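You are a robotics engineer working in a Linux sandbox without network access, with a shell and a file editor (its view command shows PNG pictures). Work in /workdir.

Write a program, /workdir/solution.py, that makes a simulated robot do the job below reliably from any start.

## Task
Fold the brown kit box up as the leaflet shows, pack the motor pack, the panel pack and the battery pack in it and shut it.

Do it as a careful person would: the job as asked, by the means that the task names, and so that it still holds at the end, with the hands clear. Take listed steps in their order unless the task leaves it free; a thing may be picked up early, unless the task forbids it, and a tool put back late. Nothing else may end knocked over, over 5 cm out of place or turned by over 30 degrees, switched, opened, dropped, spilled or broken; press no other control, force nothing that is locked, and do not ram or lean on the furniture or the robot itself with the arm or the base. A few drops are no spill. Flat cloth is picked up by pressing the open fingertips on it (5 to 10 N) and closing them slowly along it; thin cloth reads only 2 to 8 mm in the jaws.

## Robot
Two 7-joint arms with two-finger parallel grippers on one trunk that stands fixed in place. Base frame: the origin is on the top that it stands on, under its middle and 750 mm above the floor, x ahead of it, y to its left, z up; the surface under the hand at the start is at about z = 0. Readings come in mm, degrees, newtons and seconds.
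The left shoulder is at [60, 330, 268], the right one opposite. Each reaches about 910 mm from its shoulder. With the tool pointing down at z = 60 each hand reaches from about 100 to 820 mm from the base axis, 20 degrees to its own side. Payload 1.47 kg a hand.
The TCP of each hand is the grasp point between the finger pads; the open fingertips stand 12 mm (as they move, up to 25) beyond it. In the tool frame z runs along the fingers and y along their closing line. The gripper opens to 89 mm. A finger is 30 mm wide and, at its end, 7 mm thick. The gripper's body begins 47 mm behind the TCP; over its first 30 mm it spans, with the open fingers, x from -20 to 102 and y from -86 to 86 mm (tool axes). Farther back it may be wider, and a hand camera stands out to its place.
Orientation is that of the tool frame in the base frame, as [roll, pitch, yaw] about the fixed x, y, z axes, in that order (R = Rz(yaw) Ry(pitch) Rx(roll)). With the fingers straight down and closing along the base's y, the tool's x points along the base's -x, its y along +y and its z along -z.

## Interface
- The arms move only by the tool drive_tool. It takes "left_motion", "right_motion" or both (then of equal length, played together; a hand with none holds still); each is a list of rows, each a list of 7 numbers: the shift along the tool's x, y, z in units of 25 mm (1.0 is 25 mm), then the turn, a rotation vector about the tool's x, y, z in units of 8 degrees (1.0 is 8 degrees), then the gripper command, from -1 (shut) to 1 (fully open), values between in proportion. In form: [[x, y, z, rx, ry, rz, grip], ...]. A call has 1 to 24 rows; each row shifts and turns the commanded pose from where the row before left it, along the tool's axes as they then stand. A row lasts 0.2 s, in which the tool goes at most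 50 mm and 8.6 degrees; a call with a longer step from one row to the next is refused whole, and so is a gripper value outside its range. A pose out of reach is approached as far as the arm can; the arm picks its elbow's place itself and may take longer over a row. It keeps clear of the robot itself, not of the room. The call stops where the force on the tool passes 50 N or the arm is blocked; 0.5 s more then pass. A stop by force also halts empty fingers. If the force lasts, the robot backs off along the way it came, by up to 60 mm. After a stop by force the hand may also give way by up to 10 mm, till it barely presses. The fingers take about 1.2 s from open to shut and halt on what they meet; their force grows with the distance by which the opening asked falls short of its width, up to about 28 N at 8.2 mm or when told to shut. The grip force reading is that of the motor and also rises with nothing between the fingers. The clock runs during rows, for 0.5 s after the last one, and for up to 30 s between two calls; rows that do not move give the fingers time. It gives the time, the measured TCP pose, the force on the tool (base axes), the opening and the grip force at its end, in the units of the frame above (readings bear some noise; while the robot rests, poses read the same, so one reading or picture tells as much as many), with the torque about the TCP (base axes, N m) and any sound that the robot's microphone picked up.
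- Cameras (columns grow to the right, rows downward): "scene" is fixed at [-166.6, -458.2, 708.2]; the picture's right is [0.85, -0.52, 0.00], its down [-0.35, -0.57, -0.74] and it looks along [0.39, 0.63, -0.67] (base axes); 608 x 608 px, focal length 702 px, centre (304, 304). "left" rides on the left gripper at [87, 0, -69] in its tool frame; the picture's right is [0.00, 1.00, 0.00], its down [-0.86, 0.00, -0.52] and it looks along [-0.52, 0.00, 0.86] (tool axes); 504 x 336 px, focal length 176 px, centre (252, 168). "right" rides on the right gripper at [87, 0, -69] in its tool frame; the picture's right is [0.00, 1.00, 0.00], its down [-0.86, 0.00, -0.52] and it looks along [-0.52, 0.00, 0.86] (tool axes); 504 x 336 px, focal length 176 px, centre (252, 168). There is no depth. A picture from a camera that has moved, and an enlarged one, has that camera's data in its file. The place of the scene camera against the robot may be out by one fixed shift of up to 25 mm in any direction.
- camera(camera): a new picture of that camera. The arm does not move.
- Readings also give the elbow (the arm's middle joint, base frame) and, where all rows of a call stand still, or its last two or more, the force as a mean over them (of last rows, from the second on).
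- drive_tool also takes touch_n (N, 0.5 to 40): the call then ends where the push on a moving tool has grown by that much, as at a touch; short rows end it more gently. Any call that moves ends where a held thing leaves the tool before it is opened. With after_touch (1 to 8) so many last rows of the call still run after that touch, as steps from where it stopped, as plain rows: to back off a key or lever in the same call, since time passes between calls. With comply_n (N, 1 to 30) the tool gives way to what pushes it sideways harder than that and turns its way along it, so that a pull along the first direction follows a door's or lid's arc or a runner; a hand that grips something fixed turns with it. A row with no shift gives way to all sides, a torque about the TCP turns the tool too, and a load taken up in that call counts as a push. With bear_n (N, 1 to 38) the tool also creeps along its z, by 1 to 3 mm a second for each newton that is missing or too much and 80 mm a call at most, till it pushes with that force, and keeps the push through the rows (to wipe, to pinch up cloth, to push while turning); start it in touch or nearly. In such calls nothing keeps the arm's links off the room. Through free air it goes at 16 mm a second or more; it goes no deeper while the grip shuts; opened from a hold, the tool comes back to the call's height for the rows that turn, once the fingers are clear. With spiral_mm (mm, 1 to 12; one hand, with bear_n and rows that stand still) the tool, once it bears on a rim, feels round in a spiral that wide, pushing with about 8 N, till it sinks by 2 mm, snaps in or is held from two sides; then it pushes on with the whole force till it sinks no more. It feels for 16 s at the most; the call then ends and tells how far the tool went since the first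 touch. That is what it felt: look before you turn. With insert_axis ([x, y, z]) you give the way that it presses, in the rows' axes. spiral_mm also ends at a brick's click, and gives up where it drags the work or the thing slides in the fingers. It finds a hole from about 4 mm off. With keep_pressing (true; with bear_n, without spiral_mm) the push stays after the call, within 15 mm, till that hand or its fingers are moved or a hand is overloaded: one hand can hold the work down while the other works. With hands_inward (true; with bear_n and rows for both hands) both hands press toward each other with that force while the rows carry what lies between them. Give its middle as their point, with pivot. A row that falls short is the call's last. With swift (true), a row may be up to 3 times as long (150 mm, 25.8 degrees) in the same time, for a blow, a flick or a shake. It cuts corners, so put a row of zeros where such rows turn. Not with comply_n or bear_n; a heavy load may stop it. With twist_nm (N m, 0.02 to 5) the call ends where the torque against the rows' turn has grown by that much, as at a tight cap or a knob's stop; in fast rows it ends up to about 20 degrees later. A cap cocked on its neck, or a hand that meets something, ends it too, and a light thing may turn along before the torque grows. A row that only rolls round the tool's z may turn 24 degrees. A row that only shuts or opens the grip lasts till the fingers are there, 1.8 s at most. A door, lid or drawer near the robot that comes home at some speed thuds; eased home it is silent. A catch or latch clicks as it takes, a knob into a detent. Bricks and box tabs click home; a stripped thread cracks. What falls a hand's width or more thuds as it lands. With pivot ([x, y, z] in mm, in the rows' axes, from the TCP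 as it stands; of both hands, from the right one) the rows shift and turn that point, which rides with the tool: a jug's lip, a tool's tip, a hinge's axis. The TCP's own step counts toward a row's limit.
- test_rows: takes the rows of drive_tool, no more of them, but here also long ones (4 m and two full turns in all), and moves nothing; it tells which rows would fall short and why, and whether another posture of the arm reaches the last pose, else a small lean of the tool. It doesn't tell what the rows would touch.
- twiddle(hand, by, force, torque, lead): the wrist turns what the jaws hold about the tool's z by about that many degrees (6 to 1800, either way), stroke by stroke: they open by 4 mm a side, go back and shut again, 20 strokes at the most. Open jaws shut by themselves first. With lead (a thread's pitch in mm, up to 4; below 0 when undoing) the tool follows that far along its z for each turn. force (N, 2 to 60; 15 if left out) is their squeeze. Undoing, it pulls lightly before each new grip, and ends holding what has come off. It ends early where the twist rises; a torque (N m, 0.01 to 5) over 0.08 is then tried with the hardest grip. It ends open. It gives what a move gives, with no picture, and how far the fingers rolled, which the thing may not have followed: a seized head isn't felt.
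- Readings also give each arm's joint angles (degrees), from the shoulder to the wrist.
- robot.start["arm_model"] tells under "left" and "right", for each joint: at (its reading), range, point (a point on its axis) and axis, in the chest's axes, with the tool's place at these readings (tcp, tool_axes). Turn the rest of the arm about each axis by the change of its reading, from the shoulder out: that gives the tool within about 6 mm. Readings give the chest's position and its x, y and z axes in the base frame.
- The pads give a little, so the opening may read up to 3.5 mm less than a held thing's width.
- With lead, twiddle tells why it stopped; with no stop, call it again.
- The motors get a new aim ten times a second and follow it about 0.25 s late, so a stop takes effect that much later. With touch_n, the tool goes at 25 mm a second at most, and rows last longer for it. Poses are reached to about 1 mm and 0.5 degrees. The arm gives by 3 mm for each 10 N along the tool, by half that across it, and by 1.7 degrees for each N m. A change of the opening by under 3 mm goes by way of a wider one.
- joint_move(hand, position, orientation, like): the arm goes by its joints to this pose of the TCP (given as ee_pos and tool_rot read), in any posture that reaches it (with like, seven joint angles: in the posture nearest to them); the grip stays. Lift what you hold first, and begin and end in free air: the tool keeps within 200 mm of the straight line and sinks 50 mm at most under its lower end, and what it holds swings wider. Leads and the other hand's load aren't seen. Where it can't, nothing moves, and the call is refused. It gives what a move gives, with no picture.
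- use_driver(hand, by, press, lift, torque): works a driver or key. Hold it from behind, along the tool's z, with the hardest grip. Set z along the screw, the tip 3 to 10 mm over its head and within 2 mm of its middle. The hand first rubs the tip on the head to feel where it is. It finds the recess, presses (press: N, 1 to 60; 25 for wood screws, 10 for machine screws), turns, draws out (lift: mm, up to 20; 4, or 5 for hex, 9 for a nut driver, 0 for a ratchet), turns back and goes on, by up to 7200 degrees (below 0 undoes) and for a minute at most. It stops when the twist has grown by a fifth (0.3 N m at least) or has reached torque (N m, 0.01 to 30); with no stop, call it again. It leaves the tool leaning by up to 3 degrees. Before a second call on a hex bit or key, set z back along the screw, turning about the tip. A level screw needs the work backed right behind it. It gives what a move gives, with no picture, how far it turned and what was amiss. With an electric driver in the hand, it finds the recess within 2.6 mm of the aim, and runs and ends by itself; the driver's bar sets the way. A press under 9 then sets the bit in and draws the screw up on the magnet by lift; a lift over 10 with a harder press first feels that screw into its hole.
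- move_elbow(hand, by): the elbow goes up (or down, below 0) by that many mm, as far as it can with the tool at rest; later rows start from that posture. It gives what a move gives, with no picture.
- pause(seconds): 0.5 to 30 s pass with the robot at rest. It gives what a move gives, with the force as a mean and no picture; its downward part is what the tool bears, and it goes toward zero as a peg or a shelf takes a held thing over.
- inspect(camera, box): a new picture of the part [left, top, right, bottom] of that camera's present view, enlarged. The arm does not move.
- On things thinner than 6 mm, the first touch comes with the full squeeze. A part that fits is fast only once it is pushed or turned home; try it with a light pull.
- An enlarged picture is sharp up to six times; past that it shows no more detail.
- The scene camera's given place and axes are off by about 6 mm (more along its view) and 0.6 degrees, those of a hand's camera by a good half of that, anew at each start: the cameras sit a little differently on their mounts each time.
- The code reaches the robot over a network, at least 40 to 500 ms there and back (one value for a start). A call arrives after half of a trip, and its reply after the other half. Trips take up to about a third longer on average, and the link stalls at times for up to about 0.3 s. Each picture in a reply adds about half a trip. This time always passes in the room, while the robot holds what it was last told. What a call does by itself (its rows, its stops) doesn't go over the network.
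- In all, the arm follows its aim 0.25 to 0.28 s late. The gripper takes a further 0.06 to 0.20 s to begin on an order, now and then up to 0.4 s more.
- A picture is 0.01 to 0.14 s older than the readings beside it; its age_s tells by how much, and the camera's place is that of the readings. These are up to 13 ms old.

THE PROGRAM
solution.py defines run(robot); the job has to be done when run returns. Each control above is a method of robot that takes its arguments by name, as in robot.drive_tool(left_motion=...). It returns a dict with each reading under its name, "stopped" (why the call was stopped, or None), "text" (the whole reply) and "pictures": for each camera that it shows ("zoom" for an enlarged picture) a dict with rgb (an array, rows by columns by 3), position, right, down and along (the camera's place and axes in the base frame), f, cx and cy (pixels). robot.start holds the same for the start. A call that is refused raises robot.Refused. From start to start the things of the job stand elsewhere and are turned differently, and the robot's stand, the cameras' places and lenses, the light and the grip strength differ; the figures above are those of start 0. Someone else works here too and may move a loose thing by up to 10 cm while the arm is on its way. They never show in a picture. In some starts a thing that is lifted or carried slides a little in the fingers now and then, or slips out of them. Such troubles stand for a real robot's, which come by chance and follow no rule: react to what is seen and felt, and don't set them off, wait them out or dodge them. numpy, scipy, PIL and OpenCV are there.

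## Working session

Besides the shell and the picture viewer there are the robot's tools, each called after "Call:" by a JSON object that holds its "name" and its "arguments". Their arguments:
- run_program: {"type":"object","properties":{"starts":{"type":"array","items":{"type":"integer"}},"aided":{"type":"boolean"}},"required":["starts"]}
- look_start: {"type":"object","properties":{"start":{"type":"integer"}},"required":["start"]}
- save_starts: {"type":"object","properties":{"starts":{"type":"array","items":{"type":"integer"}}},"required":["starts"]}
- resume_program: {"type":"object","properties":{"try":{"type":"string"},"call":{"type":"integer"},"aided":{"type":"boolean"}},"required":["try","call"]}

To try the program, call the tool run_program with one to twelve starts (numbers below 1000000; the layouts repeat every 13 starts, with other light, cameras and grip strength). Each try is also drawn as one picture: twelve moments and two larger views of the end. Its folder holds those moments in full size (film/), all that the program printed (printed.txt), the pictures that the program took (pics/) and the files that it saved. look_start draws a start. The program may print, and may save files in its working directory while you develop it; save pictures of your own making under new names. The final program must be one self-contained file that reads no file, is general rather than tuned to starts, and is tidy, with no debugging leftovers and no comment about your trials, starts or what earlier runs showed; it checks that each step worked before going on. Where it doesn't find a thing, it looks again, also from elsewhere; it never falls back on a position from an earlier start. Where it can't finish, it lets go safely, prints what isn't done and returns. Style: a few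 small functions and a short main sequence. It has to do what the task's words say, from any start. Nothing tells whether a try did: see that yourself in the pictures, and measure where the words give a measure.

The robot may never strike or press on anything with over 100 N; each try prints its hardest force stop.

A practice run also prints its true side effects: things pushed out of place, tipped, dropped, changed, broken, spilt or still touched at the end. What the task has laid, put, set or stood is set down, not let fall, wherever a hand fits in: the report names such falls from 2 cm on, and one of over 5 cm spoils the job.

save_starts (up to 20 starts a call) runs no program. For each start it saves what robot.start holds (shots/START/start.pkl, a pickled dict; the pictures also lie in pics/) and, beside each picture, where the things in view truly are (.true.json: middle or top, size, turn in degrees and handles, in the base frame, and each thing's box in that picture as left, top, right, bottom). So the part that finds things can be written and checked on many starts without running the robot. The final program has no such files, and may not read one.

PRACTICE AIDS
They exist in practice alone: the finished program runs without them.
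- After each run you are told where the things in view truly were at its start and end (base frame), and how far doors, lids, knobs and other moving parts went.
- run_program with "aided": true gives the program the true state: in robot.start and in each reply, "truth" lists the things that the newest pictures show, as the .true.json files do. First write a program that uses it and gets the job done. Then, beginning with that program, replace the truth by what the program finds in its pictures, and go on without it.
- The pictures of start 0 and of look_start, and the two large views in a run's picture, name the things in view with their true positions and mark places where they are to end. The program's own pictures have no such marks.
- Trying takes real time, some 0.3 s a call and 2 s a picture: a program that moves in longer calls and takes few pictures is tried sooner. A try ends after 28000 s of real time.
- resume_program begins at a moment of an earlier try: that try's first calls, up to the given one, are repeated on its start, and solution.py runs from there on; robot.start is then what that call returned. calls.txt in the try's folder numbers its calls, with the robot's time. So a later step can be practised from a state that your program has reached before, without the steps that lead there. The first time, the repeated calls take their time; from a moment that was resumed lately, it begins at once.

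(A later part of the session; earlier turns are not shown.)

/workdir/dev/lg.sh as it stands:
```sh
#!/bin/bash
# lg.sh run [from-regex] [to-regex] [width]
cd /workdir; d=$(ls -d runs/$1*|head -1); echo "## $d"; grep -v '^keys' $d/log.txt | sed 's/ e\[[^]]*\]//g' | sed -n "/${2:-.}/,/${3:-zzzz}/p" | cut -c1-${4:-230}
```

```bash
cd /workdir; dev/lg.sh 055_start3 'fold_flap done' ; ls runs/055_start3 runs/055_start3/pics | head -50
```

```text
## runs/055_start3
==== fold_flap done, calls 174
lean 350s  F[-39.3 -26.7  30.7] F[-1.5 -5.7 15.1] o0 j[ 55 -10  24 169  18  16  62] fw=89 iw=91 nbe=94 nfe=90 ns=90 lf=65 ffe=90 flw=94 fs=89 wt=88 box[1 1 7] 0 t3
pinched 354s  N[ 56.3 254.3  37.8] F[-0.7  3.2  2.7] o3 j[ 74 -42 -66 173 -47  50  58] fw=89 iw=91 nbe=94 nfe=90 ns=90 lf=90 ffe=90 flw=94 wt=88 box[1 2 7] 0 t3
lifted 358s  N[ 55.5 138.  201.4] F[-1.8  1.9  1.5] o3 bw=58 fw=89 iw=91 nbe=94 nfe=90 ns=90 lid=11 lf=37 ffe=90 flw=94 wt=88 box[3 3 7] -2 t3
lowered 359s  N[ 59.4 241.4 101.1] F[-0.5  5.5  1.9] o3 bw=20 fw=89 iw=91 nbe=94 nfe=90 ns=90 lf=70 ffe=90 flw=94 wt=88 box[2 1 7] -1 t3
let go 362s  N[ 55.2 241.2 158.9] F[ 0.  -0.4 -0.7] o79 bw=20 fw=89 iw=91 nbe=94 nfe=90 ns=90 lf=65 ffe=90 flw=94 wt=88 box[2 2 7] -1 t3
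behind 364s  N[ 51.9 226.8  48.9] F[-0.9  0.   0.4] o79 j[ 80 -40 -62 171 -41  50  61] bw=11 fw=89 iw=91 nbe=94 nfe=90 ns=90 lid=-2 lf=65 ffe=90 flw=94 wt=88 box[2 2 7] -1 t3
upright 371s  N[ 50.9  32.5 164.8] F[ 0.  -0.1  0.1] o80 F[-39.  -25.7  30.6] F[-0.1 -3.3 12.8] o0 bw=74 fw=89 iw=91 nbe=94 nfe=90 ns=90 lid=23 lf=65 ffe=90 flw=94 wt=88 box[2 1 7] -2 t3
held 373s  N[ 50.4  29.8 163.2] F[0.4 0.8 0.1] o80 bw=76 fw=89 iw=91 nbe=94 nfe=90 ns=90 lid=23 lf=65 ffe=90 flw=94 wt=88 box[2 1 7] -2 t3
left 377s  N[ 52.  204.9 217.1] F[ 0.1 -0.9  0. ] o80 bw=25 fw=89 iw=91 nbe=94 nfe=90 ns=90 lf=65 fbe=91 ffe=90 fs=89 wt=88 box[2 2 7] -2 t3
pinched 387s  N[94.6 21.4 38.8] F[0.5 0.  0.3] o3 j[ 159  -33 -104  141  -51   42    2] bw=27 fw=89 iw=91 nbe=94 nfe=90 fbe=91 ffe=90 flw=94 fs=89 wt=88 box[-2  0  6] 0 t4
carried 389s  N[97.1 19.2 39. ] F[ 1.3 -3.5  0.7] o3 j[140 -30 -95 150 -52  39  -1] bw=25 fw=89 iw=91 nbe=94 nfe=90 lid=7 fbe=91 ffe=90 flw=94 fs=90 wt=88 box[ 1 -3  7] 1 t4
N parked 394s  N[109.5 270.2 257.2] F[ 0.3 -0.8  0.2] o80 j[ 62 -67 -36 149 -33  93  45] fw=89 iw=91 nfe=90 ns=90 lid=7 lf=65 ffe=90 flw=94 fs=90 wt=88 box[ 1 -4  2] 1 t0
==== back_wall done, calls 196
panel pack lean 0 r 283.19604517012596
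pinched 402s  F[  80.7 -174.    33.1] F[0.4 1.6 1.3] o51 j[ 69 -11 -30 166 -13  24 -56] fw=89 iw=91 nfe=90 ns=90 lf=65 fbe=91 ffe=90 flw=94 fs=90 wt=88 box[0 0 2] 0 t0
over 408s  F[41.6 -5.  37.6] F[-0.3  0.5  0. ] o51 j[ 62   8   4 144  -2  28  66] bw=26 fw=89 iw=91 nbe=94 nfe=90 ns=90 fbe=91 ffe=90 flw=94 fs=90 wt=88 box[0 0 2] 0 t0
down 409s  F[40.7 -5.3 28.1] F[ 0.2 -1.   1.5] o51 bw=26 fw=89 iw=91 nbe=94 nfe=90 ns=90 fbe=91 ffe=90 fs=90 wt=88 box[0 0 2] 0 t0
panel pack [37.9 -5.7 12. ] -179.0 0
motor pack lean 12 r 211.40009460735823
pinched 417s  F[   6.7 -200.1   45.4] F[ 0.4 -0.1  0.4] o39 j[ 69 -25 -14 174 -26  40 -39] fw=89 iw=91 nfe=90 ns=90 lid=7 lf=65 ffe=90 flw=94 fs=90 wt=88 box[0 0 2] 0 t0
over 423s  F[-35.6 -22.7  49.1] F[-0.2  0.1  0. ] o39 j[ 64   1   7 149  20  35  53] bw=26 fw=89 iw=91 nbe=94 nfe=90 ns=90 lf=65 fbe=91 ffe=90 fs=90 wt=88 box[0 0 2] 0 t0
down 424s  F[-35.2 -23.7  40.7] F[-0.1 -0.5  0.3] o39 bw=26 fw=89 iw=91 nbe=94 nfe=90 ns=90 lf=65 fbe=91 ffe=90 fs=90 wt=88 box[0 0 2] 0 t0
motor pack [-39.4 -24.3  17. ] -179.0 0
battery pack lean 0 r 356.4379328859374
pinched 432s  F[ 154.1 -146.9   38. ] F[1.1 0.3 0.2] o33 j[ 61   2 -22 152   2  26 -83] fw=89 iw=91 nfe=90 lid=7 lf=65 fbe=91 ffe=90 flw=94 fs=90 wt=88 box[0 0 2] 0 t0
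over 438s  F[-37.7  27.1  41. ] F[-0.  -0.1  0. ] o33 j[ 64   8  13 144  -4  28  79] bw=26 fw=89 iw=91 nbe=94 nfe=90 ns=90 lid=7 fbe=91 ffe=90 fs=90 wt=88 box[0 0 2] 0 t0
down 439s  F[-39.2  26.3  33. ] F[-0.7 -0.5  0.5] o33 bw=26 fw=89 iw=91 nbe=94 nfe=90 ns=90 lid=7 fbe=91 ffe=90 fs=90 wt=88 box[0 0 2] 0 t0
battery pack [-41.6  25.7  13. ] -179.0 0
==== pack_all done, calls 211
lean 448s  F[-43.5 -79.   73. ] F[-0.5 -2.4 17.5] o0 j[106 -29 -64 175 -78   7 116] bw=26 fw=90 iw=91 nbe=94 nfe=90 ns=90 lf=65 ffe=90 fs=90 wt=88 box[0 0 2] 0 t0
behind 451s  N[ 52.8 206.4  95.6] F[-0.  -0.5  0.1] o80 j[ 64 -53 -48 170 -34  65  52] bw=26 fw=90 iw=91 nfe=90 nlw=93 ns=90 lid=7 lf=65 ffe=90 flw=94 wt=88 box[0 0 2] 0 t0
upright 456s  N[ 50.2  32.3 165.4] F[-0.5  1.1 -0.2] o80 F[-43.5 -79.   72.9] F[-0.1 -2.2 16.2] o0 fw=90 iw=91 nfe=90 nlw=93 ns=90 lid=20 lf=65 fbe=91 ffe=90 flw=94 wt=88 box[0 0 2] -1 t0
over 458s  N[ 49.8 -22.9 150. ] F[ 0.1 -0.1  1. ] o80 j[ 95 -22 -35 151 -14  42  72] F[-43.5 -79.   72.9] F[-0.2 -1.5 15.8] o0 j[106 -29 -64 175 -78   7 116] fw=90 iw=91 nfe=90 nlw=93 ns=90 lid=34 lf=65 ffe=90 flw=94 fs=90 wt=88 b
F gone 463s  N[ 49.5 -22.7 149.8] F[-0.  -0.1  0.7] o80 bw=91 fw=89 iw=91 nlw=93 lid=34 lf=65 fbe=91 ffe=90 flw=94 fs=90 wt=88 box[ 0 -1  2] -1 t0
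astride 464s  N[ 50.7 -22.1 144.1] F[ 1.1 -0.4  2.2] o54 bw=90 fw=89 iw=91 nlw=93 lid=46 lf=71 fbe=91 ffe=90 flw=94 fs=90 wt=88 box[ 1 -5  2] -3 t0
143 70 466s  N[ 49.3 -27.4 137. ] F[ 0.3 -0.4  1.1] o52 bw=90 fw=89 iw=91 nlw=93 lid=49 lf=84 fbe=91 ffe=90 flw=94 fs=90 wt=88 box[ 0 -5  2] -3 t0
147 85 467s  N[ 50.7 -33.8 126.8] F[ 2.7 -0.3  1.8] o47 bw=91 fw=89 iw=91 nlw=93 lid=55 lf=89 fbe=91 ffe=90 flw=94 fs=90 wt=88 box[ 1 -1  2] -1 t0
   ! 225 stopped in row 3 (left hand): the held thing left the tool; the commanded pose is now the measured one
153 100 470s  N[ 50.5 -40.2 115.5] F[-0.5 -0.2  0.6] o42 bw=90 fw=89 iw=91 nfe=90 lid=62 lf=93 fbe=91 ffe=90 flw=94 fs=90 wt=88 box[0 2 2] 0 t0
   ! 227 stopped in row 3 (left hand): the held thing left the tool; the commanded pose is now the measured one
159 114 473s  N[ 50.3 -45.4 101.1] F[-0.6 -1.4  0.9] o36 bw=90 fw=89 iw=91 nfe=90 lid=70 lf=99 fbe=91 ffe=90 flw=94 fs=90 wt=88 box[-1  6  2] 0 t0
163 114 474s  N[ 49.5 -48.2  93.9] F[-0.9 -1.   0.7] o36 bw=90 fw=89 iw=91 nfe=90 lid=73 lf=97 fbe=91 ffe=90 flw=94 fs=90 wt=88 box[-2  7  2] 0 t0
167 114 475s  N[ 50.1 -51.2  86. ] F[-0.  -0.4  1.1] o36 bw=90 fw=89 iw=91 nfe=90 lid=77 lf=97 fbe=91 ffe=90 flw=94 fs=90 wt=88 box[-1  7  2] 0 t0
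released 477s  N[ 50.6 -49.8  95.2] F[0.6 1.  0.5] o56 bw=86 fw=89 iw=91 nfe=90 lid=82 lf=92 fbe=89 ffe=90 flw=94 fs=90 wt=88 box[0 4 2] -1 t0
home 479s  N[ 50.2 -51.8  71.5] F[ 1.6 -0.3  3.9] o56 j[ 94  -2 -32 150   4  25  60] bw=88 fw=89 iw=91 nfe=90 lid=95 lf=85 fbe=90 ffe=90 flw=94 fs=90 wt=88 box[0 4 2] -1 t0
clear 482s  N[ 48.8 -50.9 170.1] F[-0.6 -0.1  0.5] o56 bw=88 fw=89 iw=91 nfe=90 lid=95 lf=85 fbe=89 ffe=90 flw=94 fs=90 wt=88 box[0 4 2] -1 t0
later 493s  N[ 48.6 -51.1 169.9] F[-0.3  0.   0.4] o56 bw=88 fw=89 iw=91 nfe=90 lid=95 lf=85 fbe=89 ffe=90 flw=94 fs=90 wt=88 box[0 4 2] -1 t0
==== shut_lid done, calls 236
runs/055_start3:
calls.txt
film
film.png
log.txt
pics
printed.txt
solution.py

runs/055_start3/pics:
000_left.json
000_left.png
000_right.json
000_right.png
000_scene.json
000_scene.png
265_zoom.json
265_zoom.png
272_zoom.json
272_zoom.png
275_zoom.json
275_zoom.png
281_zoom.json
281_zoom.png
```

```bash
cd /workdir; for s in 0 1 5; do dev/lg.sh 055_start$s 'far_side done' FAILED 250; done; dev/lg.sh 055_start3 'far_side done' 'near_side done' 250
```

```text
## runs/055_start0
==== far_side done, calls 48
lean 107s  N[60.2  4.3 28.9] F[-7.6  6.5 26.5] o0 j[100 -24 -72 165 -30  34  86] fbe=78 ffe=78 fs=75 box[0 0 2] 0 t0
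table 112s  F[-132.9   -5.5   25.5] F[-1.3 -2.3  4.7] o45 j[ 62  21  29 131 -28  33  16] fbe=78 ffe=78 fs=75 box[ 1 -1  2] 0 t0
lean 119s  F[-116.4   -5.9   25.3] F[-12.9  -0.8   3. ] o48 j[ 59  21  29 131 -27  33  13] fbe=78 ffe=78 fs=75 box[ 6 -2  2] 0 t0
  high 0.2 off 6.7 more 18.4
   ! 64 stopped in row 2 (left hand): the force on the tool passed its limit at 50 N (the readings are from after the stop); the commanded pose is now the measured one
FAILED stopped in row 2 (left hand): the force on the tool passed its limit at 50 N (the readings are from after the stop); the commanded pose is now the measured one
## runs/055_start1
==== far_side done, calls 47
lean 108s  N[59.5  4.8 28.8] F[-8.7  7.9 27.1] o0 j[100 -24 -72 165 -31  35  86] fbe=80 ffe=77 fs=76 box[ 0 -1  2] 0 t0
table 113s  F[-134.7   -1.5   24.9] F[-2.2 -3.1  9.8] o46 j[ 57  23  34 130 -32  35  18] fbe=80 ffe=77 fs=76 box[ 1 -2  2] 0 t0
lean 119s  F[-118.4   -2.4   25. ] F[-13.   -1.6   6.8] o48 j[ 54  23  34 129 -31  34  15] fbe=80 ffe=77 fs=76 box[ 4 -3  2] 0 t0
  high -0.4 off 4.8 more 16.4
   ! 62 stopped in row 2 (left hand): the force on the tool passed its limit at 50 N (the readings are from after the stop); the commanded pose is now the measured one
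FAILED stopped in row 2 (left hand): the force on the tool passed its limit at 50 N (the readings are from after the stop); the commanded pose is now the measured one
## runs/055_start5
==== far_side done, calls 47
lean 100s  N[59.6  3.9 28.6] F[-11.9   6.   32.8] o0 j[ 99 -24 -72 166 -31  34  86] fbe=78 ffe=76 fs=76 box[0 0 2] 0 t0
table 104s  F[-131.9   -5.4   25.2] F[-2.1 -1.8  6.3] o46 j[ 62  21  29 131 -28  33  16] fbe=78 ffe=76 fs=76 box[0 0 2] 0 t0
lean 111s  F[-116.6   -5.3   25. ] F[-13.4  -1.5   5.4] o49 j[ 59  22  29 131 -27  32  13] fbe=78 ffe=76 fs=76 box[ 5 -2  2] -1 t0
  high -0.1 off 6.5 more 16.1
   ! 62 stopped in row 3 (left hand): the force on the tool passed its limit at 50 N (the readings are from after the stop); the commanded pose is now the measured one
FAILED stopped in row 3 (left hand): the force on the tool passed its limit at 50 N (the readings are from after the stop); the commanded pose is now the measured one
## runs/055_start3
==== far_side done, calls 47
lean 101s  N[59.1  4.2 28.7] F[-9.4  6.2 25.1] o0 j[100 -23 -72 165 -30  34  85] fbe=80 ffe=78 fs=76 box[0 0 2] 0 t0
table 106s  F[-132.7   -5.3   25. ] F[-2.6 -1.9  8.9] o46 j[ 59  22  32 131 -30  33  17] fbe=80 ffe=78 fs=76 box[1 0 2] 0 t0
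lean 111s  F[-116.    -6.    25.1] F[-13.3  -2.3   5.4] o47 j[ 56  22  32 131 -29  33  13] fbe=80 ffe=78 fs=76 box[ 6 -2  2] 0 t0
  high -0.3 off 7.1 more 16.6
first 112s  F[-102.6   -7.8   47. ] F[-10.7  -3.    2. ] o47 ns=27 fbe=80 ffe=77 fs=76 box[14 -3  2] 0 t0
  off 6.1
released 114s  F[-114.5   -6.9   25.9] F[-0.1 -1.4  1.5] o45 ns=8 fbe=80 ffe=77 fs=76 box[14 -3  2] 0 t0
folded 119s  F[-48.   -5.9  48. ] F[-11.6  -7.6  16.6] o26 j[ 56  19  28 129 -40  37  18] nbe=-26 nfe=-26 ns=147 fbe=80 ffe=77 fs=76 box[14 -3  1] 0 t0
left 122s  F[-82.7  -7.2 133. ] F[ 0.6 -1.  -0.1] o40 nbe=-12 nfe=-12 ns=75 fbe=80 ffe=77 fs=76 box[14 -3  2] 0 t0
beside 126s  F[-111.7  -94.    35.7] F[-0.9  0.3 -0.2] o0 j[ 58  18  33 132 -28  56  17] nbe=-12 nfe=12 ns=83 fbe=80 ffe=77 fs=76 box[-1  0  2] 0 t0
ear in 130s  F[-69.6 -50.6  36.7] F[ 0.6 -0.2  1.1] o0 j[ 42  16  34 136  -6  33 -17] nbe=-12 nfe=149 ns=74 fbe=80 ffe=77 fs=76 box[-1  0  2] 0 t0
ear out 132s  F[ -78.5 -101.9   93.5] F[0.1 0.2 0.8] o0 nbe=-12 nfe=76 ns=73 fbe=80 ffe=77 fs=76 box[-1  0  2] 0 t0
==== near_side done, calls 68
```

View /workdir/runs/055_start3/film.png

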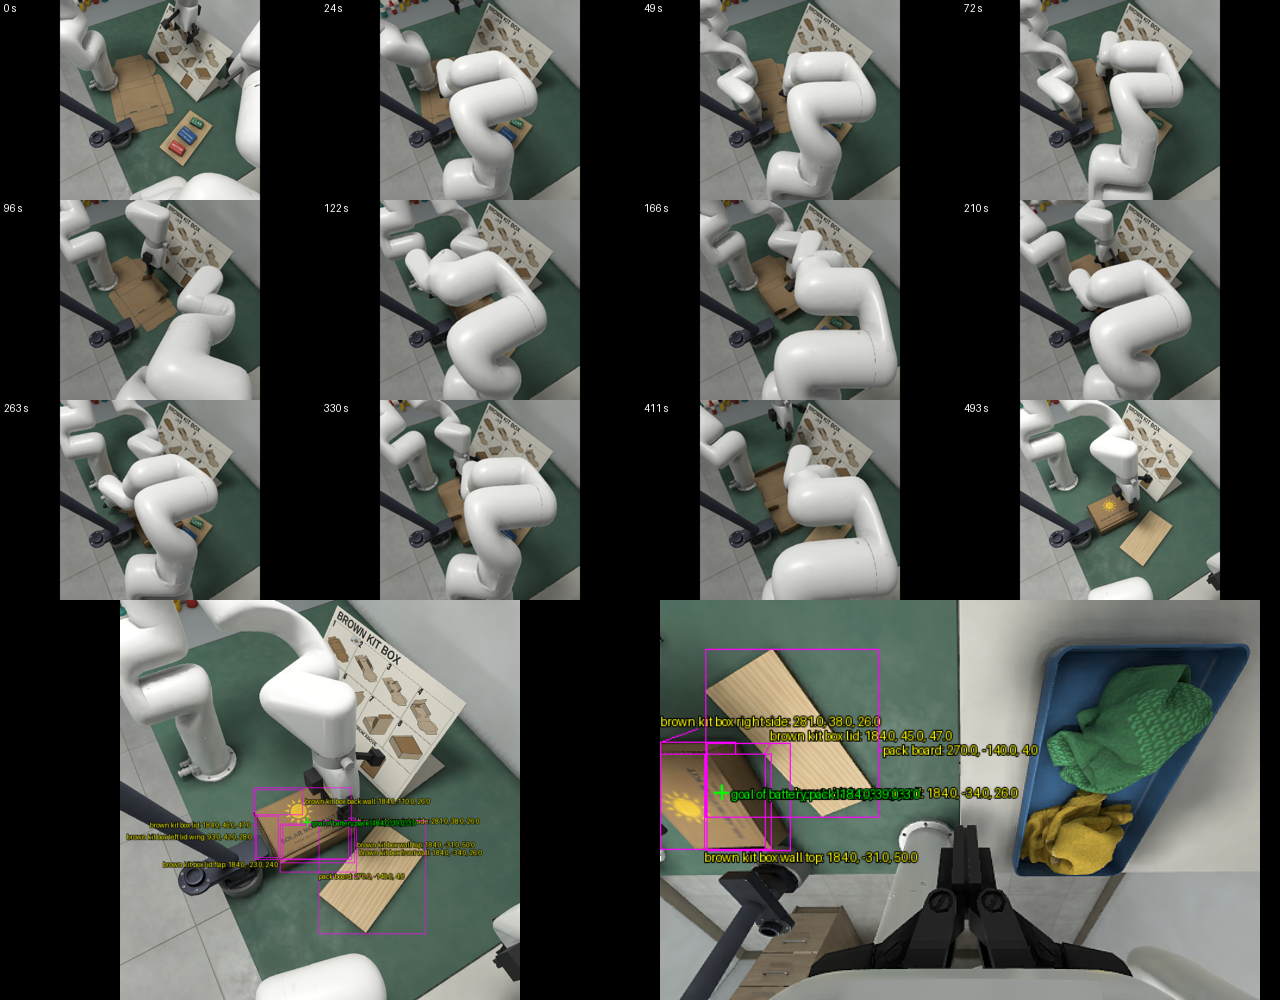

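```bash
cd /workdir; python3 dev/m.py 055_start3 'pics/*zoom.png' 2 600; cat runs/055_start3/printed.txt | head; cat dev/u.py dev/m.py dev/kin.py
```

```text
/workdir/runs/055_start3 4
import json, numpy as np, cv2, glob
from PIL import Image
def load(p):
    p=p[:-4] if p.endswith('.png') else p
    d=json.load(open(p+'.json')); d['rgb']=np.array(Image.open(p+'.png').convert('RGB')); return d
def proj(pic,P):
    d=np.asarray(P,float)-np.array(pic['position'])
    z=d@np.array(pic['along'])
    return np.stack([pic['cx']+pic['f']*(d@np.array(pic['right']))/z, pic['cy']+pic['f']*(d@np.array(pic['down']))/z],-1),z
def plane(pic,o,ex,ey,w,h,res):
    u,v=np.meshgrid(np.arange(int(w/res))*res,np.arange(int(h/res))*res)
    P=np.array(o)+u[...,None]*np.array(ex)+v[...,None]*np.array(ey)
    uv,z=proj(pic,P); uv=(uv-0.5).astype(np.float32)
    H,W=pic['rgb'].shape[:2]
    ok=(z>0)&(uv[...,0]>=0)&(uv[...,0]<=W-1)&(uv[...,1]>=0)&(uv[...,1]<=H-1)
    return cv2.remap(pic['rgb'],uv[...,0],uv[...,1],cv2.INTER_CUBIC),ok
import sys,glob,os
from PIL import Image, ImageDraw
# montage: m.py [run] pattern cols size
run=sys.argv[1]
if run=='-': run=sorted(glob.glob('/workdir/runs/*'),key=os.path.getmtime)[-1]
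else: run=glob.glob(f'/workdir/runs/{run}*')[0]
pat=sys.argv[2]; cols=int(sys.argv[3]); sz=int(sys.argv[4])
fs=sorted(glob.glob(f'{run}/{pat}'))
if len(sys.argv)>5: fs=eval('fs['+sys.argv[5]+']')
ims=[Image.open(f).convert('RGB') for f in fs]
h=int(sz*ims[0].height/ims[0].width)
W=Image.new('RGB',(sz*cols,h*((len(ims)+cols-1)//cols)))
for i,(f,m) in enumerate(zip(fs,ims)):
    k=min(sz/m.width,h/m.height); m=m.resize((int(m.width*k),int(m.height*k)),Image.LANCZOS); ImageDraw.Draw(m).text((3,3),os.path.basename(f),fill=(255,255,0)); W.paste(m,((i%cols)*sz,(i//cols)*h))
W.save('/tmp/m.png'); print(run,len(fs))
import numpy as np, pickle
from scipy.spatial.transform import Rotation as Rot
S=pickle.load(open('/workdir/shots/0/start.pkl','rb'))
def rv(a,t):
    K=np.array([[0,-a[2],a[1]],[a[2],0,-a[0]],[-a[1],a[0],0]]); return np.eye(3)+np.sin(t)*K+(1-np.cos(t))*K@K
class Arm:
    def __init__(s,h):
        m=S['arm_model'][h]; s.at=np.radians(m['at']); s.rng=np.radians(m['range']); o=np.array([0,0,268.])
        s.pt=np.array(m['point'])+o; s.ax=np.array(m['axis']); s.ax/=np.linalg.norm(s.ax,axis=1)[:,None]; s.tcp=np.array(m['tcp'])+o; s.R0=np.array(m['tool_axes']).T
    def fk(s,q):
        R=np.eye(3); t=np.zeros(3); P=[];Ax=[]
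        for i in range(7):
            P.append(R@s.pt[i]+t); Ax.append(R@s.ax[i])
            r=rv(s.ax[i],q[i]-s.at[i]); t=t+R@(s.pt[i]-r@s.pt[i]); R=R@r
        return R@s.tcp+t,R@s.R0,np.array(P),np.array(Ax)
    def ik(s,p,R,q0,it=80):
        q=np.array(q0,float)
        for k in range(it):
            x,Q,P,Ax=s.fk(q); e=np.r_[(p-x)/300,Rot.from_matrix(R@Q.T).as_rotvec()]
            if np.linalg.norm(e)<1e-3: return q
            J=np.r_[np.cross(Ax,x-P).T/300,Ax.T]
            d=J.T@np.linalg.solve(J@J.T+1e-3*np.eye(6),e); d*=min(1,0.4/np.abs(d).max())
            q=np.clip(q+d,s.rng[:,0],s.rng[:,1])
        return None
```

View /tmp/m.png

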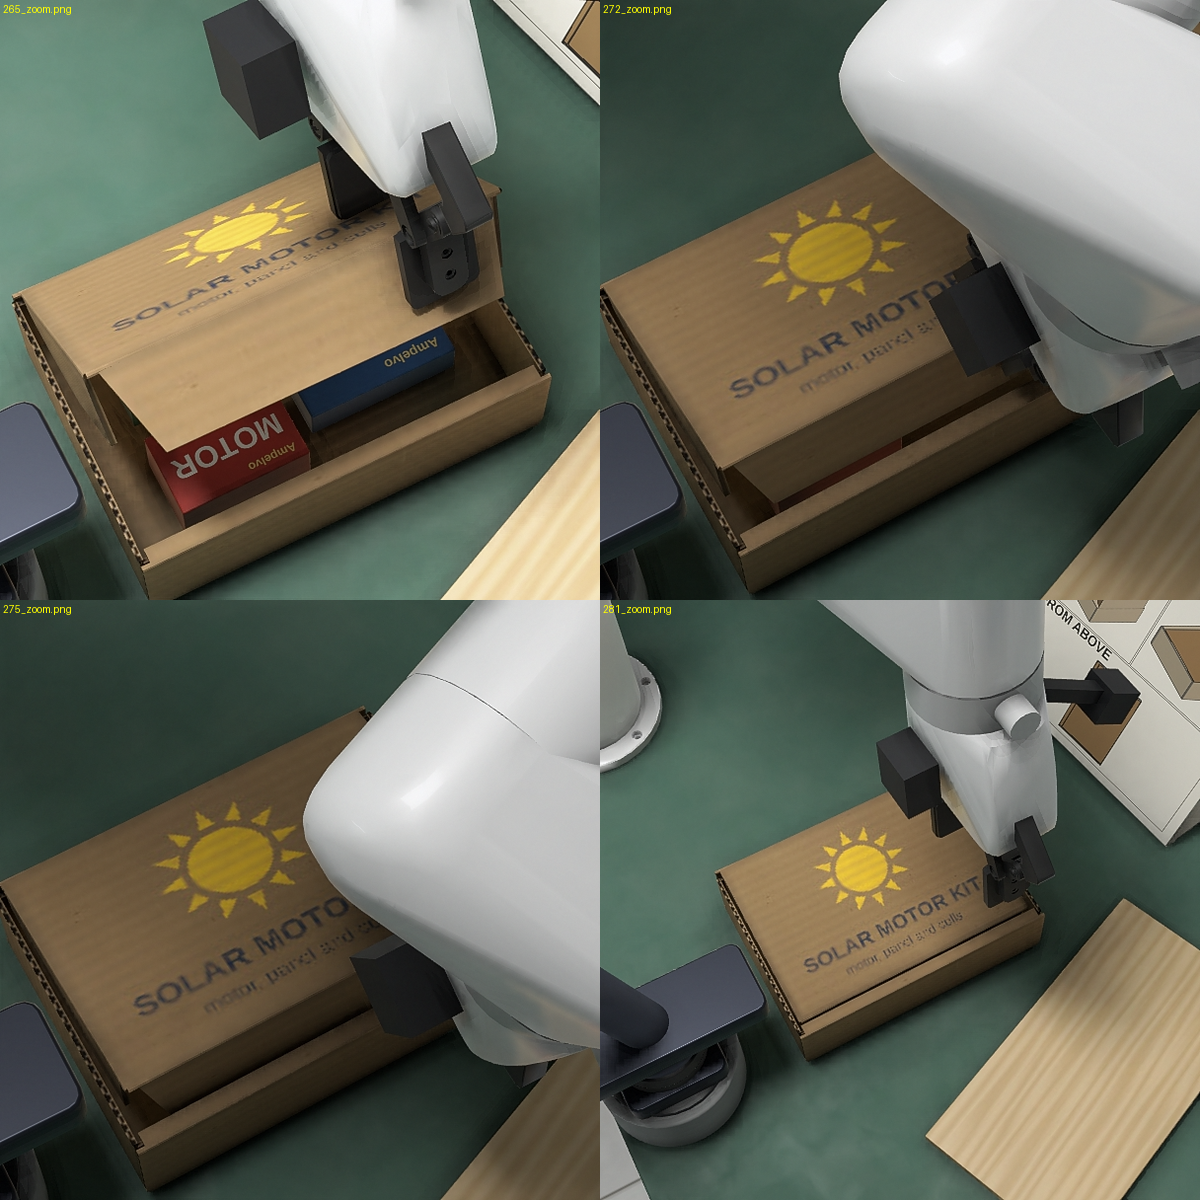

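```bash
cd /workdir; for s in 0 1 5; do grep -A7 'far_side done' runs/055_start$s/log.txt | cut -c1-200 | head -0; tail -8 runs/055_start$s/log.txt | cut -c1-330; done; echo; ls runs | tail -30; for d in runs/054*; do echo $d; sed -n '/far_side done/,/released/p' $d/log.txt | cut -c1-200; done | head -60
```

```text
==== far_side done, calls 48
lean 107s  N[60.2  4.3 28.9] e[ 0.3 -0.2  6.6] F[-7.6  6.5 26.5] o0 j[100 -24 -72 165 -30  34  86] fbe=78 ffe=78 fs=75 box[0 0 2] 0 t0
table 112s  F[-132.9   -5.5   25.5] e[-1.2 -0.5  2.2] F[-1.3 -2.3  4.7] o45 j[ 62  21  29 131 -28  33  16] fbe=78 ffe=78 fs=75 box[ 1 -1  2] 0 t0
lean 119s  F[-116.4   -5.9   25.3] e[-10.2  -0.9  -0.2] F[-12.9  -0.8   3. ] o48 j[ 59  21  29 131 -27  33  13] fbe=78 ffe=78 fs=75 box[ 6 -2  2] 0 t0
  high 0.2 off 6.7 more 18.4
   ! 64 stopped in row 2 (left hand): the force on the tool passed its limit at 50 N (the readings are from after the stop); the commanded pose is now the measured one
FAILED stopped in row 2 (left hand): the force on the tool passed its limit at 50 N (the readings are from after the stop); the commanded pose is now the measured one
at 120s  N[66.7  2.4 29.3] e[0. 0. 0.] F[-0.5 -0.   1.8] o0 j[100 -23 -72 165 -30  33  85] F[-113.5   -6.2   25.8] e[0. 0. 0.] F[ 1.  -0.4  1.3] o45 j[ 59  21  29 131 -27  33  13] fbe=78 ffe=78 fs=75 box[17 -1  2] 0 t0
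==== far_side done, calls 47
lean 108s  N[59.5  4.8 28.8] e[ 0.5 -0.6  6.5] F[-8.7  7.9 27.1] o0 j[100 -24 -72 165 -31  35  86] fbe=80 ffe=77 fs=76 box[ 0 -1  2] 0 t0
table 113s  F[-134.7   -1.5   24.9] e[-3.1  3.5  1.6] F[-2.2 -3.1  9.8] o46 j[ 57  23  34 130 -32  35  18] fbe=80 ffe=77 fs=76 box[ 1 -2  2] 0 t0
lean 119s  F[-118.4   -2.4   25. ] e[-10.2   2.6   0.1] F[-13.   -1.6   6.8] o48 j[ 54  23  34 129 -31  34  15] fbe=80 ffe=77 fs=76 box[ 4 -3  2] 0 t0
  high -0.4 off 4.8 more 16.4
   ! 62 stopped in row 2 (left hand): the force on the tool passed its limit at 50 N (the readings are from after the stop); the commanded pose is now the measured one
FAILED stopped in row 2 (left hand): the force on the tool passed its limit at 50 N (the readings are from after the stop); the commanded pose is now the measured one
at 120s  N[63.4  2.  29.2] e[0. 0. 0.] F[-0.3  0.8  1.8] o0 j[100 -23 -72 165 -31  34  86] F[-117.6   -2.5   25.3] e[0. 0. 0.] F[0.8 0.2 0.5] o45 j[ 55  23  34 129 -31  34  15] fbe=79 ffe=77 fs=76 box[15 -3  2] 0 t0
==== far_side done, calls 47
lean 100s  N[59.6  3.9 28.6] e[ 0.1 -0.2  8.7] F[-11.9   6.   32.8] o0 j[ 99 -24 -72 166 -31  34  86] fbe=78 ffe=76 fs=76 box[0 0 2] 0 t0
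table 104s  F[-131.9   -5.4   25.2] e[-0.3 -0.4  1.9] F[-2.1 -1.8  6.3] o46 j[ 62  21  29 131 -28  33  16] fbe=78 ffe=76 fs=76 box[0 0 2] 0 t0
lean 111s  F[-116.6   -5.3   25. ] e[-8.1 -0.3 -0.2] F[-13.4  -1.5   5.4] o49 j[ 59  22  29 131 -27  32  13] fbe=78 ffe=76 fs=76 box[ 5 -2  2] -1 t0
  high -0.1 off 6.5 more 16.1
   ! 62 stopped in row 3 (left hand): the force on the tool passed its limit at 50 N (the readings are from after the stop); the commanded pose is now the measured one
FAILED stopped in row 3 (left hand): the force on the tool passed its limit at 50 N (the readings are from after the stop); the commanded pose is now the measured one
at 112s  N[66.9  1.8 29. ] e[0. 0. 0.] F[0.9 0.4 3.4] o0 j[ 99 -23 -72 165 -32  33  86] F[-110.5   -6.8   26.5] e[0. 0. 0.] F[-0.4 -0.3  0.1] o45 j[ 59  21  29 131 -27  32  12] fbe=78 ffe=76 fs=76 box[14 -2  2] 0 t0

037_start3
038_start3
039_start3
040_start3
041_start3
042_start3
043_start3
044_start3
045_start3
046_start3
047_start3
048_start3
049_start3
050_start3
051_start3
052_start3
053_start3
054_start0
054_start11
054_start3
054_start8
055_start0
055_start1
055_start11
055_start2
055_start3
055_start5
055_start7
055_start8
055_start9
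runs/054_start0
runs/054_start11
==== far_side done, calls 32
lean 78s  N[59.7  4.7 28.7] e[ 0.5 -0.3  6.7] F[-8.6  6.8 29.3] o0 fbe=76 ffe=80 fs=75 box[0 0 2] 0 t0
table 83s  F[-132.2   -4.1   25.6] e[-0.6  0.9  2.3] F[-0.3 -1.2  5.4] o45 j[ 82  18   9 132 -15  30   6] fbe=76 ffe=80 fs=75 box[1 0 2] 0 t0
lean 89s  F[-115.5   -5.4   25.2] e[-8.4 -0.4 -0.4] F[-13.   -1.7   1.9] o48 fbe=76 ffe=80 fs=75 box[ 6 -2  2] 0 t0
  high 0.3 off 7.6 more 17.5
first 90s  F[-100.9   -6.3   49.9] e[-7.2 -1.3 -0.3] F[-11.4  -2.3   2.7] o47 ns=32 fbe=76 ffe=80 fs=75 box[14 -3  2] 0 t0
  off 7.3
released 92s  F[-114.6   -4.9   27. ] e[0. 0. 0.] F[ 0.7 -0.1  0.3] o45 ns=10 fbe=76 ffe=80 fs=75 box[14 -3  2] 0 t0
runs/054_start3
==== far_side done, calls 39
lean 85s  N[58.5  5.2 28.5] e[-0.8  0.2  6.5] F[-7.1  5.6 27.7] o0 fbe=77 ffe=78 fs=76 box[0 0 2] 0 t0
table 90s  F[-132.4   -2.8   25.7] e[-0.8  2.2  2.4] F[-0.4 -0.6  3.5] o45 j[ 82  19  10 131 -16  30   7] fbe=77 ffe=78 fs=76 box[ 1 -1  2] 0 t0
lean 96s  F[-116.6   -4.7   25.4] e[-9.3  0.3 -0.3] F[-13.5  -2.3   2.8] o48 fbe=77 ffe=78 fs=76 box[ 5 -2  2] -1 t0
  high 0.4 off 6.5 more 17.3
first 98s  F[-104.3   -5.7   49.3] e[-9.2 -0.7 -1. ] F[-13.1  -2.4   3.4] o48 ns=30 fbe=77 ffe=78 fs=76 box[11 -2  2] 0 t0
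  off 5.1
released 100s  F[-119.5   -3.4   26.2] e[0. 0. 0.] F[-0.4  0.   0.2] o45 ns=9 fbe=77 ffe=78 fs=76 box[11 -2  2] 0 t0
runs/054_start8
==== far_side done, calls 33
lean 87s  N[60.   5.1 28.5] e[0.7 0.1 6.5] F[-6.9  7.6 28.1] o0 fbe=81 ffe=78 fs=76 box[ 0 -1  2] -0 t0
table 92s  F[-132.8   -5.2   25.5] e[-1.2 -0.2  2.2] F[-2.5 -3.9  8.9] o45 j[ 84  19   7 131 -14  30   6] fbe=81 ffe=78 fs=76 box[ 0 -1  2] -0 t0
lean 98s  F[-117.7   -4.7   25.2] e[-8.8  0.3 -0.3] F[-14.   -2.2   6.5] o48 fbe=81 ffe=78 fs=76 box[ 4 -1  2] -0 t0
  high 0.2 off 5.4 more 15.7
first 100s  F[-104.1   -6.6   46.8] e[-6.3 -1.6 -3.3] F[-10.9  -2.6   1.7] o47 fbe=81 ffe=77 fs=76 ns=27 box[13 -3  2] -0 t0
  off 6.4
released 102s  F[-117.    -5.2   26. ] e[0. 0. 0.] F[ 0.2 -0.6  1.6] o45 fbe=81 ffe=77 fs=76 ns=7 box[13 -3  2] -0 t0
```

```bash
cd /workdir; for s in 2 11 7 8 9; do echo "# $s"; tail -7 runs/055_start$s/log.txt | cut -c1-330; done; diff <(sed -n '/^def hold/,/^def let_go/p' runs/054_start3/solution.py) <(sed -n '/^def hold/,/^def let_go/p' dev/base.py); sed -n '/^def lean_on/,/^def hold/p' runs/054_start3/solution.py
```

```text
# 2
ready 7s  N[ 65.4 494.7 354.3] e[ 0.2 -0.2  0. ] F[ 0.  -0.2  0.4] o89 j[  2 -40  -1 130   0  90 -89] F[ 65.  106.9 354.2] e[0. 0. 0.] F[ 0.1 -0.2 -0.8] o89 j[ 54 -27   2 122   1  85  55]  box[0 0 2] 0 t0
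==== get_ready done, calls 3
place [-114.4  269.1    0. ] -12.0 7.1
lean 14s  F[-12.6  59.8  26.9] e[0.2 0.4 7.7] F[-0.4 -6.8 21.3] o0 j[ 52 -11  18 169   9  21  73]  box[0 1 2] 1 t0
   ! 8 stopped in row 4 (right hand): the force on the tool passed its limit at 50 N (the readings are from after the stop); the commanded pose is now the measured one
FAILED stopped in row 4 (right hand): the force on the tool passed its limit at 50 N (the readings are from after the stop); the commanded pose is now the measured one
at 16s  N[ 65.3 494.9 354.3] e[0. 0. 0.] F[ 0.1 -0.8  0.4] o89 j[  2 -40  -1 130   0  90 -89] F[-25.6  93.6  27.3] e[0. 0. 0.] F[-0.4 -1.2  1.5] o0 j[ 51  -5  22 163   5  21  79]  box[-11  29   2] 0 t0
# 11
ready 8s  N[197.7 200.5 354.7] e[ 0.5 -0.4  0.2] F[ 0.1  0.1 -0.4] o89 j[  1 -40  -1 130   0  90 -90] F[  71.8 -167.1  354.2] e[0. 0. 0.] F[-0.4  0.5  0.4] o89 j[ 53 -27   2 122   1  85  55]  box[0 0 2] 0 t0
==== get_ready done, calls 3
place [-44.9  44.8   0. ] 7.0 7.7
lean 16s  F[ 20.  -19.6  27. ] e[0.  0.4 6.6] F[-1.6 -5.9 19.3] o0 j[ 61  16  12 136  -7  29  72]  box[0 1 2] 0 t0
   ! 9 stopped in row 3 (right hand): the force on the tool passed its limit at 50 N (the readings are from after the stop); the commanded pose is now the measured one
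FAILED stopped in row 3 (right hand): the force on the tool passed its limit at 50 N (the readings are from after the stop); the commanded pose is now the measured one
at 17s  N[197.6 200.6 354.7] e[0. 0. 0.] F[-0.4 -0.8  0.1] o89 j[  2 -40  -1 130   0  90 -90] F[ 16.9 -11.9  27.7] e[0. 0. 0.] F[ 0.3 -0.   0.5] o0 j[ 62  16  13 135  -7  29  73]  box[-3  7  2] 0 t0
# 7
keys ['stopped', 'text', 'time', 'left_ee_pos', 'left_tool_rot', 'left_contact_force', 'left_ft_torque', 'left_opening', 'left_gripper_force', 'left_joint angles', 'left_elbow', 'right_ee_pos', 'right_tool_rot', 'right_contact_force', 'right_ft_torque', 'right_opening', 'right_gripper_force', 'right_joint angles', 'right_elbow',
ready 6s  N[249.9 191.6 353.8] e[-0.2  0.2 -0.2] F[0.4 0.  0.3] o89 j[  1 -41   0 131   0  89 -90] F[ 189.6 -192.1  354. ] e[0. 0. 0.] F[0.4 0.  0.8] o89 j[ 53 -27   2 122   1  85  55]  box[0 0 2] -0 t0
==== get_ready done, calls 3
place [38.3 -4.   0. ] -357.0 6.2
   ! 4 left hand out of reach, approached as far as the arm can: row 11 (row 11: the arm would meet the other arm; short by 7.0 mm and 0.0 degrees)
FAILED a pose was out of reach
at 10s  N[249.9 191.5 353.8] e[-0.2  0.1 -0.2] F[-0.1  0.2 -0.4] o89 j[  1 -40   0 131   0  89 -90] F[ 21.1 -19.8 244.9] e[0. 0. 0.] F[-0.5 -1.  -0.5] o0 j[ 60  -2  26 116   1  66  88]  box[0 0 2] -0 t0
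# 8
lean 455s  F[-44.9 -78.5  73. ] e[-0.2  1.4  1.8] F[-2.1 -4.  11.6] o0 j[ 74 -21  14 174  79   6  12] bw=36 fw=90 iw=91 ffe=90 fs=90 lf=72 nbe=92 nfe=90 ns=89 wt=88 box[0 0 2] -0 t0
behind 457s  N[ 52.  205.4  97.6] e[0. 0. 0.] F[0.1 1.3 0.2] o80 j[ 64 -53 -49 170 -35  66  51] bw=34 fw=90 iw=91 ffe=90 flw=96 lf=77 nbe=92 nfe=90 ns=89 wt=88 box[0 0 2] -0 t0
upright 462s  N[ 50.2  33.1 163.7] e[0. 0. 0.] F[-0.9  0.7 -0.1] o80 F[-44.8 -78.3  73. ] e[-0.1  1.6  1.8] F[-2.  -2.3  8.8] o0 fw=90 iw=91 fbe=92 ffe=90 flw=96 fs=90 lid=6 lf=72 nfe=90 ns=89 wt=88 box[0 1 2] -0 t0
over 464s  N[ 50.4 -22.2 151.8] e[0. 0. 0.] F[0.3 1.5 0.1] o80 j[ 94 -24 -35 152 -15  42  72] F[-44.7 -78.3  73. ] e[0.  1.6 1.8] F[-2.  -2.   9.4] o0 j[ 74 -21  14 174  79   6  12] fw=90 iw=91 ffe=90 flw=96 fs=90 lid=34 lf=72 nbe=92 nfe=90 ns=89 wt=88 box[0 1 2] -0 t0
   ! 209 left hand out of reach, approached as far as the arm can: row 1 (row 1: the arm would meet the robot's body; short by 8.0 mm and 0.0 degrees)
FAILED a pose was out of reach
at 465s  N[ 50.5 -22.2 152.3] e[0.1 0.  0.5] F[0.1 0.7 0.9] o80 j[ 94 -24 -35 152 -15  43  72] F[-44.8 -84.1  77.8] e[0. 0. 0.] F[-0.5 -0.1  0.3] o0 j[ 71 -25  17 176  71   8  20] fw=89 iw=92 fbe=92 ffe=90 flw=96 fs=90 lid=34 lf=72 nfe=90 ns=89 wt=88 box[0 0 2] -0 t0
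# 9
lean 466s  F[-45.5 -78.1  73.2] e[-0.5  1.9  3.5] F[-1.  -5.4 12.9] o0 j[ 93 -24 -16 180  26  -2  51] bw=34 fw=90 iw=92 fbe=92 ffe=90 flw=97 fs=90 lf=78 nfe=91 wt=87 box[0 0 2] -0 t0
behind 468s  N[ 52.2 204.9  97.9] e[0. 0. 0.] F[ 0.1  0.3 -0.2] o80 j[ 63 -52 -48 170 -34  66  50] bw=34 fw=90 iw=92 fbe=92 ffe=90 flw=97 fs=90 lf=78 nfe=91 wt=87 box[1 0 2] -0 t0
upright 474s  N[ 50.6  33.7 164.2] e[0. 0. 0.] F[0.8 0.3 0.7] o80 F[-45.2 -77.6  73.2] e[-0.2  2.4  3.5] F[-1.  -3.  11.1] o0 bw=85 fw=90 iw=92 fbe=92 ffe=90 flw=97 fs=90 lid=7 lf=82 nfe=91 wt=87 box[1 1 2] -0 t0
over 476s  N[ 49.8 -22.3 150.3] e[0. 0. 0.] F[0.7 1.  0.7] o80 j[ 91 -23 -32 152 -13  42  69] F[-45.2 -77.6  73.2] e[-0.2  2.4  3.5] F[-0.7 -2.6 11.6] o0 j[ 93 -24 -16 180  26  -3  51] bw=91 fw=90 iw=92 fbe=92 ffe=90 flw=97 fs=90 lid=35 lf=82 nfe=91 wt=87 box[1 1 2] -0 t0
   ! 225 left hand out of reach, approached as far as the arm can: row 1 (row 1: the arm would meet the robot's body; short by 13.0 mm and 0.0 degrees)
FAILED a pose was out of reach
at 476s  N[ 49.8 -22.3 150.5] e[0.  0.  0.2] F[0.1 1.4 0.8] o81 j[ 91 -23 -32 152 -13  42  69] F[-45.4 -79.7  73.1] e[-10.4  50.3 -66.6] F[-0.3 -0.3  2.7] o0 j[ 92 -24 -15 181  26  -2  51] bw=91 fw=89 iw=92 fbe=92 ffe=90 flw=97 fs=90 lid=34 lf=82 nfe=90 wt=87 box[1 0 2] -0 t0
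1,5c1,6
< def hold(rig, hand, x, y, axes, opening=0, force=26):
<     """Presses the card on the table with the fingertips."""
<     pose = at_tip(vec(x, y, 3), axes, opening)
<     approach(rig, hand, up(pose, 8), 50, [up(pose, 2), up(pose, -5)])
<     lean_on(rig, hand, -Z, force, 2.6)
---
> def hold(rig, hand, point, axes, force=26):
>     """Presses the card on the table with the shut fingertips."""
>     pose = at_tip(vec(*point), axes, 0)
>     approach(rig, hand, up(pose, 13), 45)
>     rig.move(options={'touch_n': 3}, **{hand: [up(pose, -4)]})
>     lean_on(rig, hand, -Z, force, 4.5)
def lean_on(rig, hand, way, force, stiffness):
    """Pushes that way till the push is that hard."""
    for _ in range(6):
        missing = force + rig.force(hand) @ way
        if missing < 1.5:
            break
        pose = shifted(rig.goal(hand), way * max(1, missing / stiffness))
        rig.move(**{hand: [pose]})
        rig.aim[rig.side[hand]] = rig.frame.out(pose)
    st(rig, 'lean', hand)


def hold(rig, hand, x, y, axes, opening=0, force=26):
```

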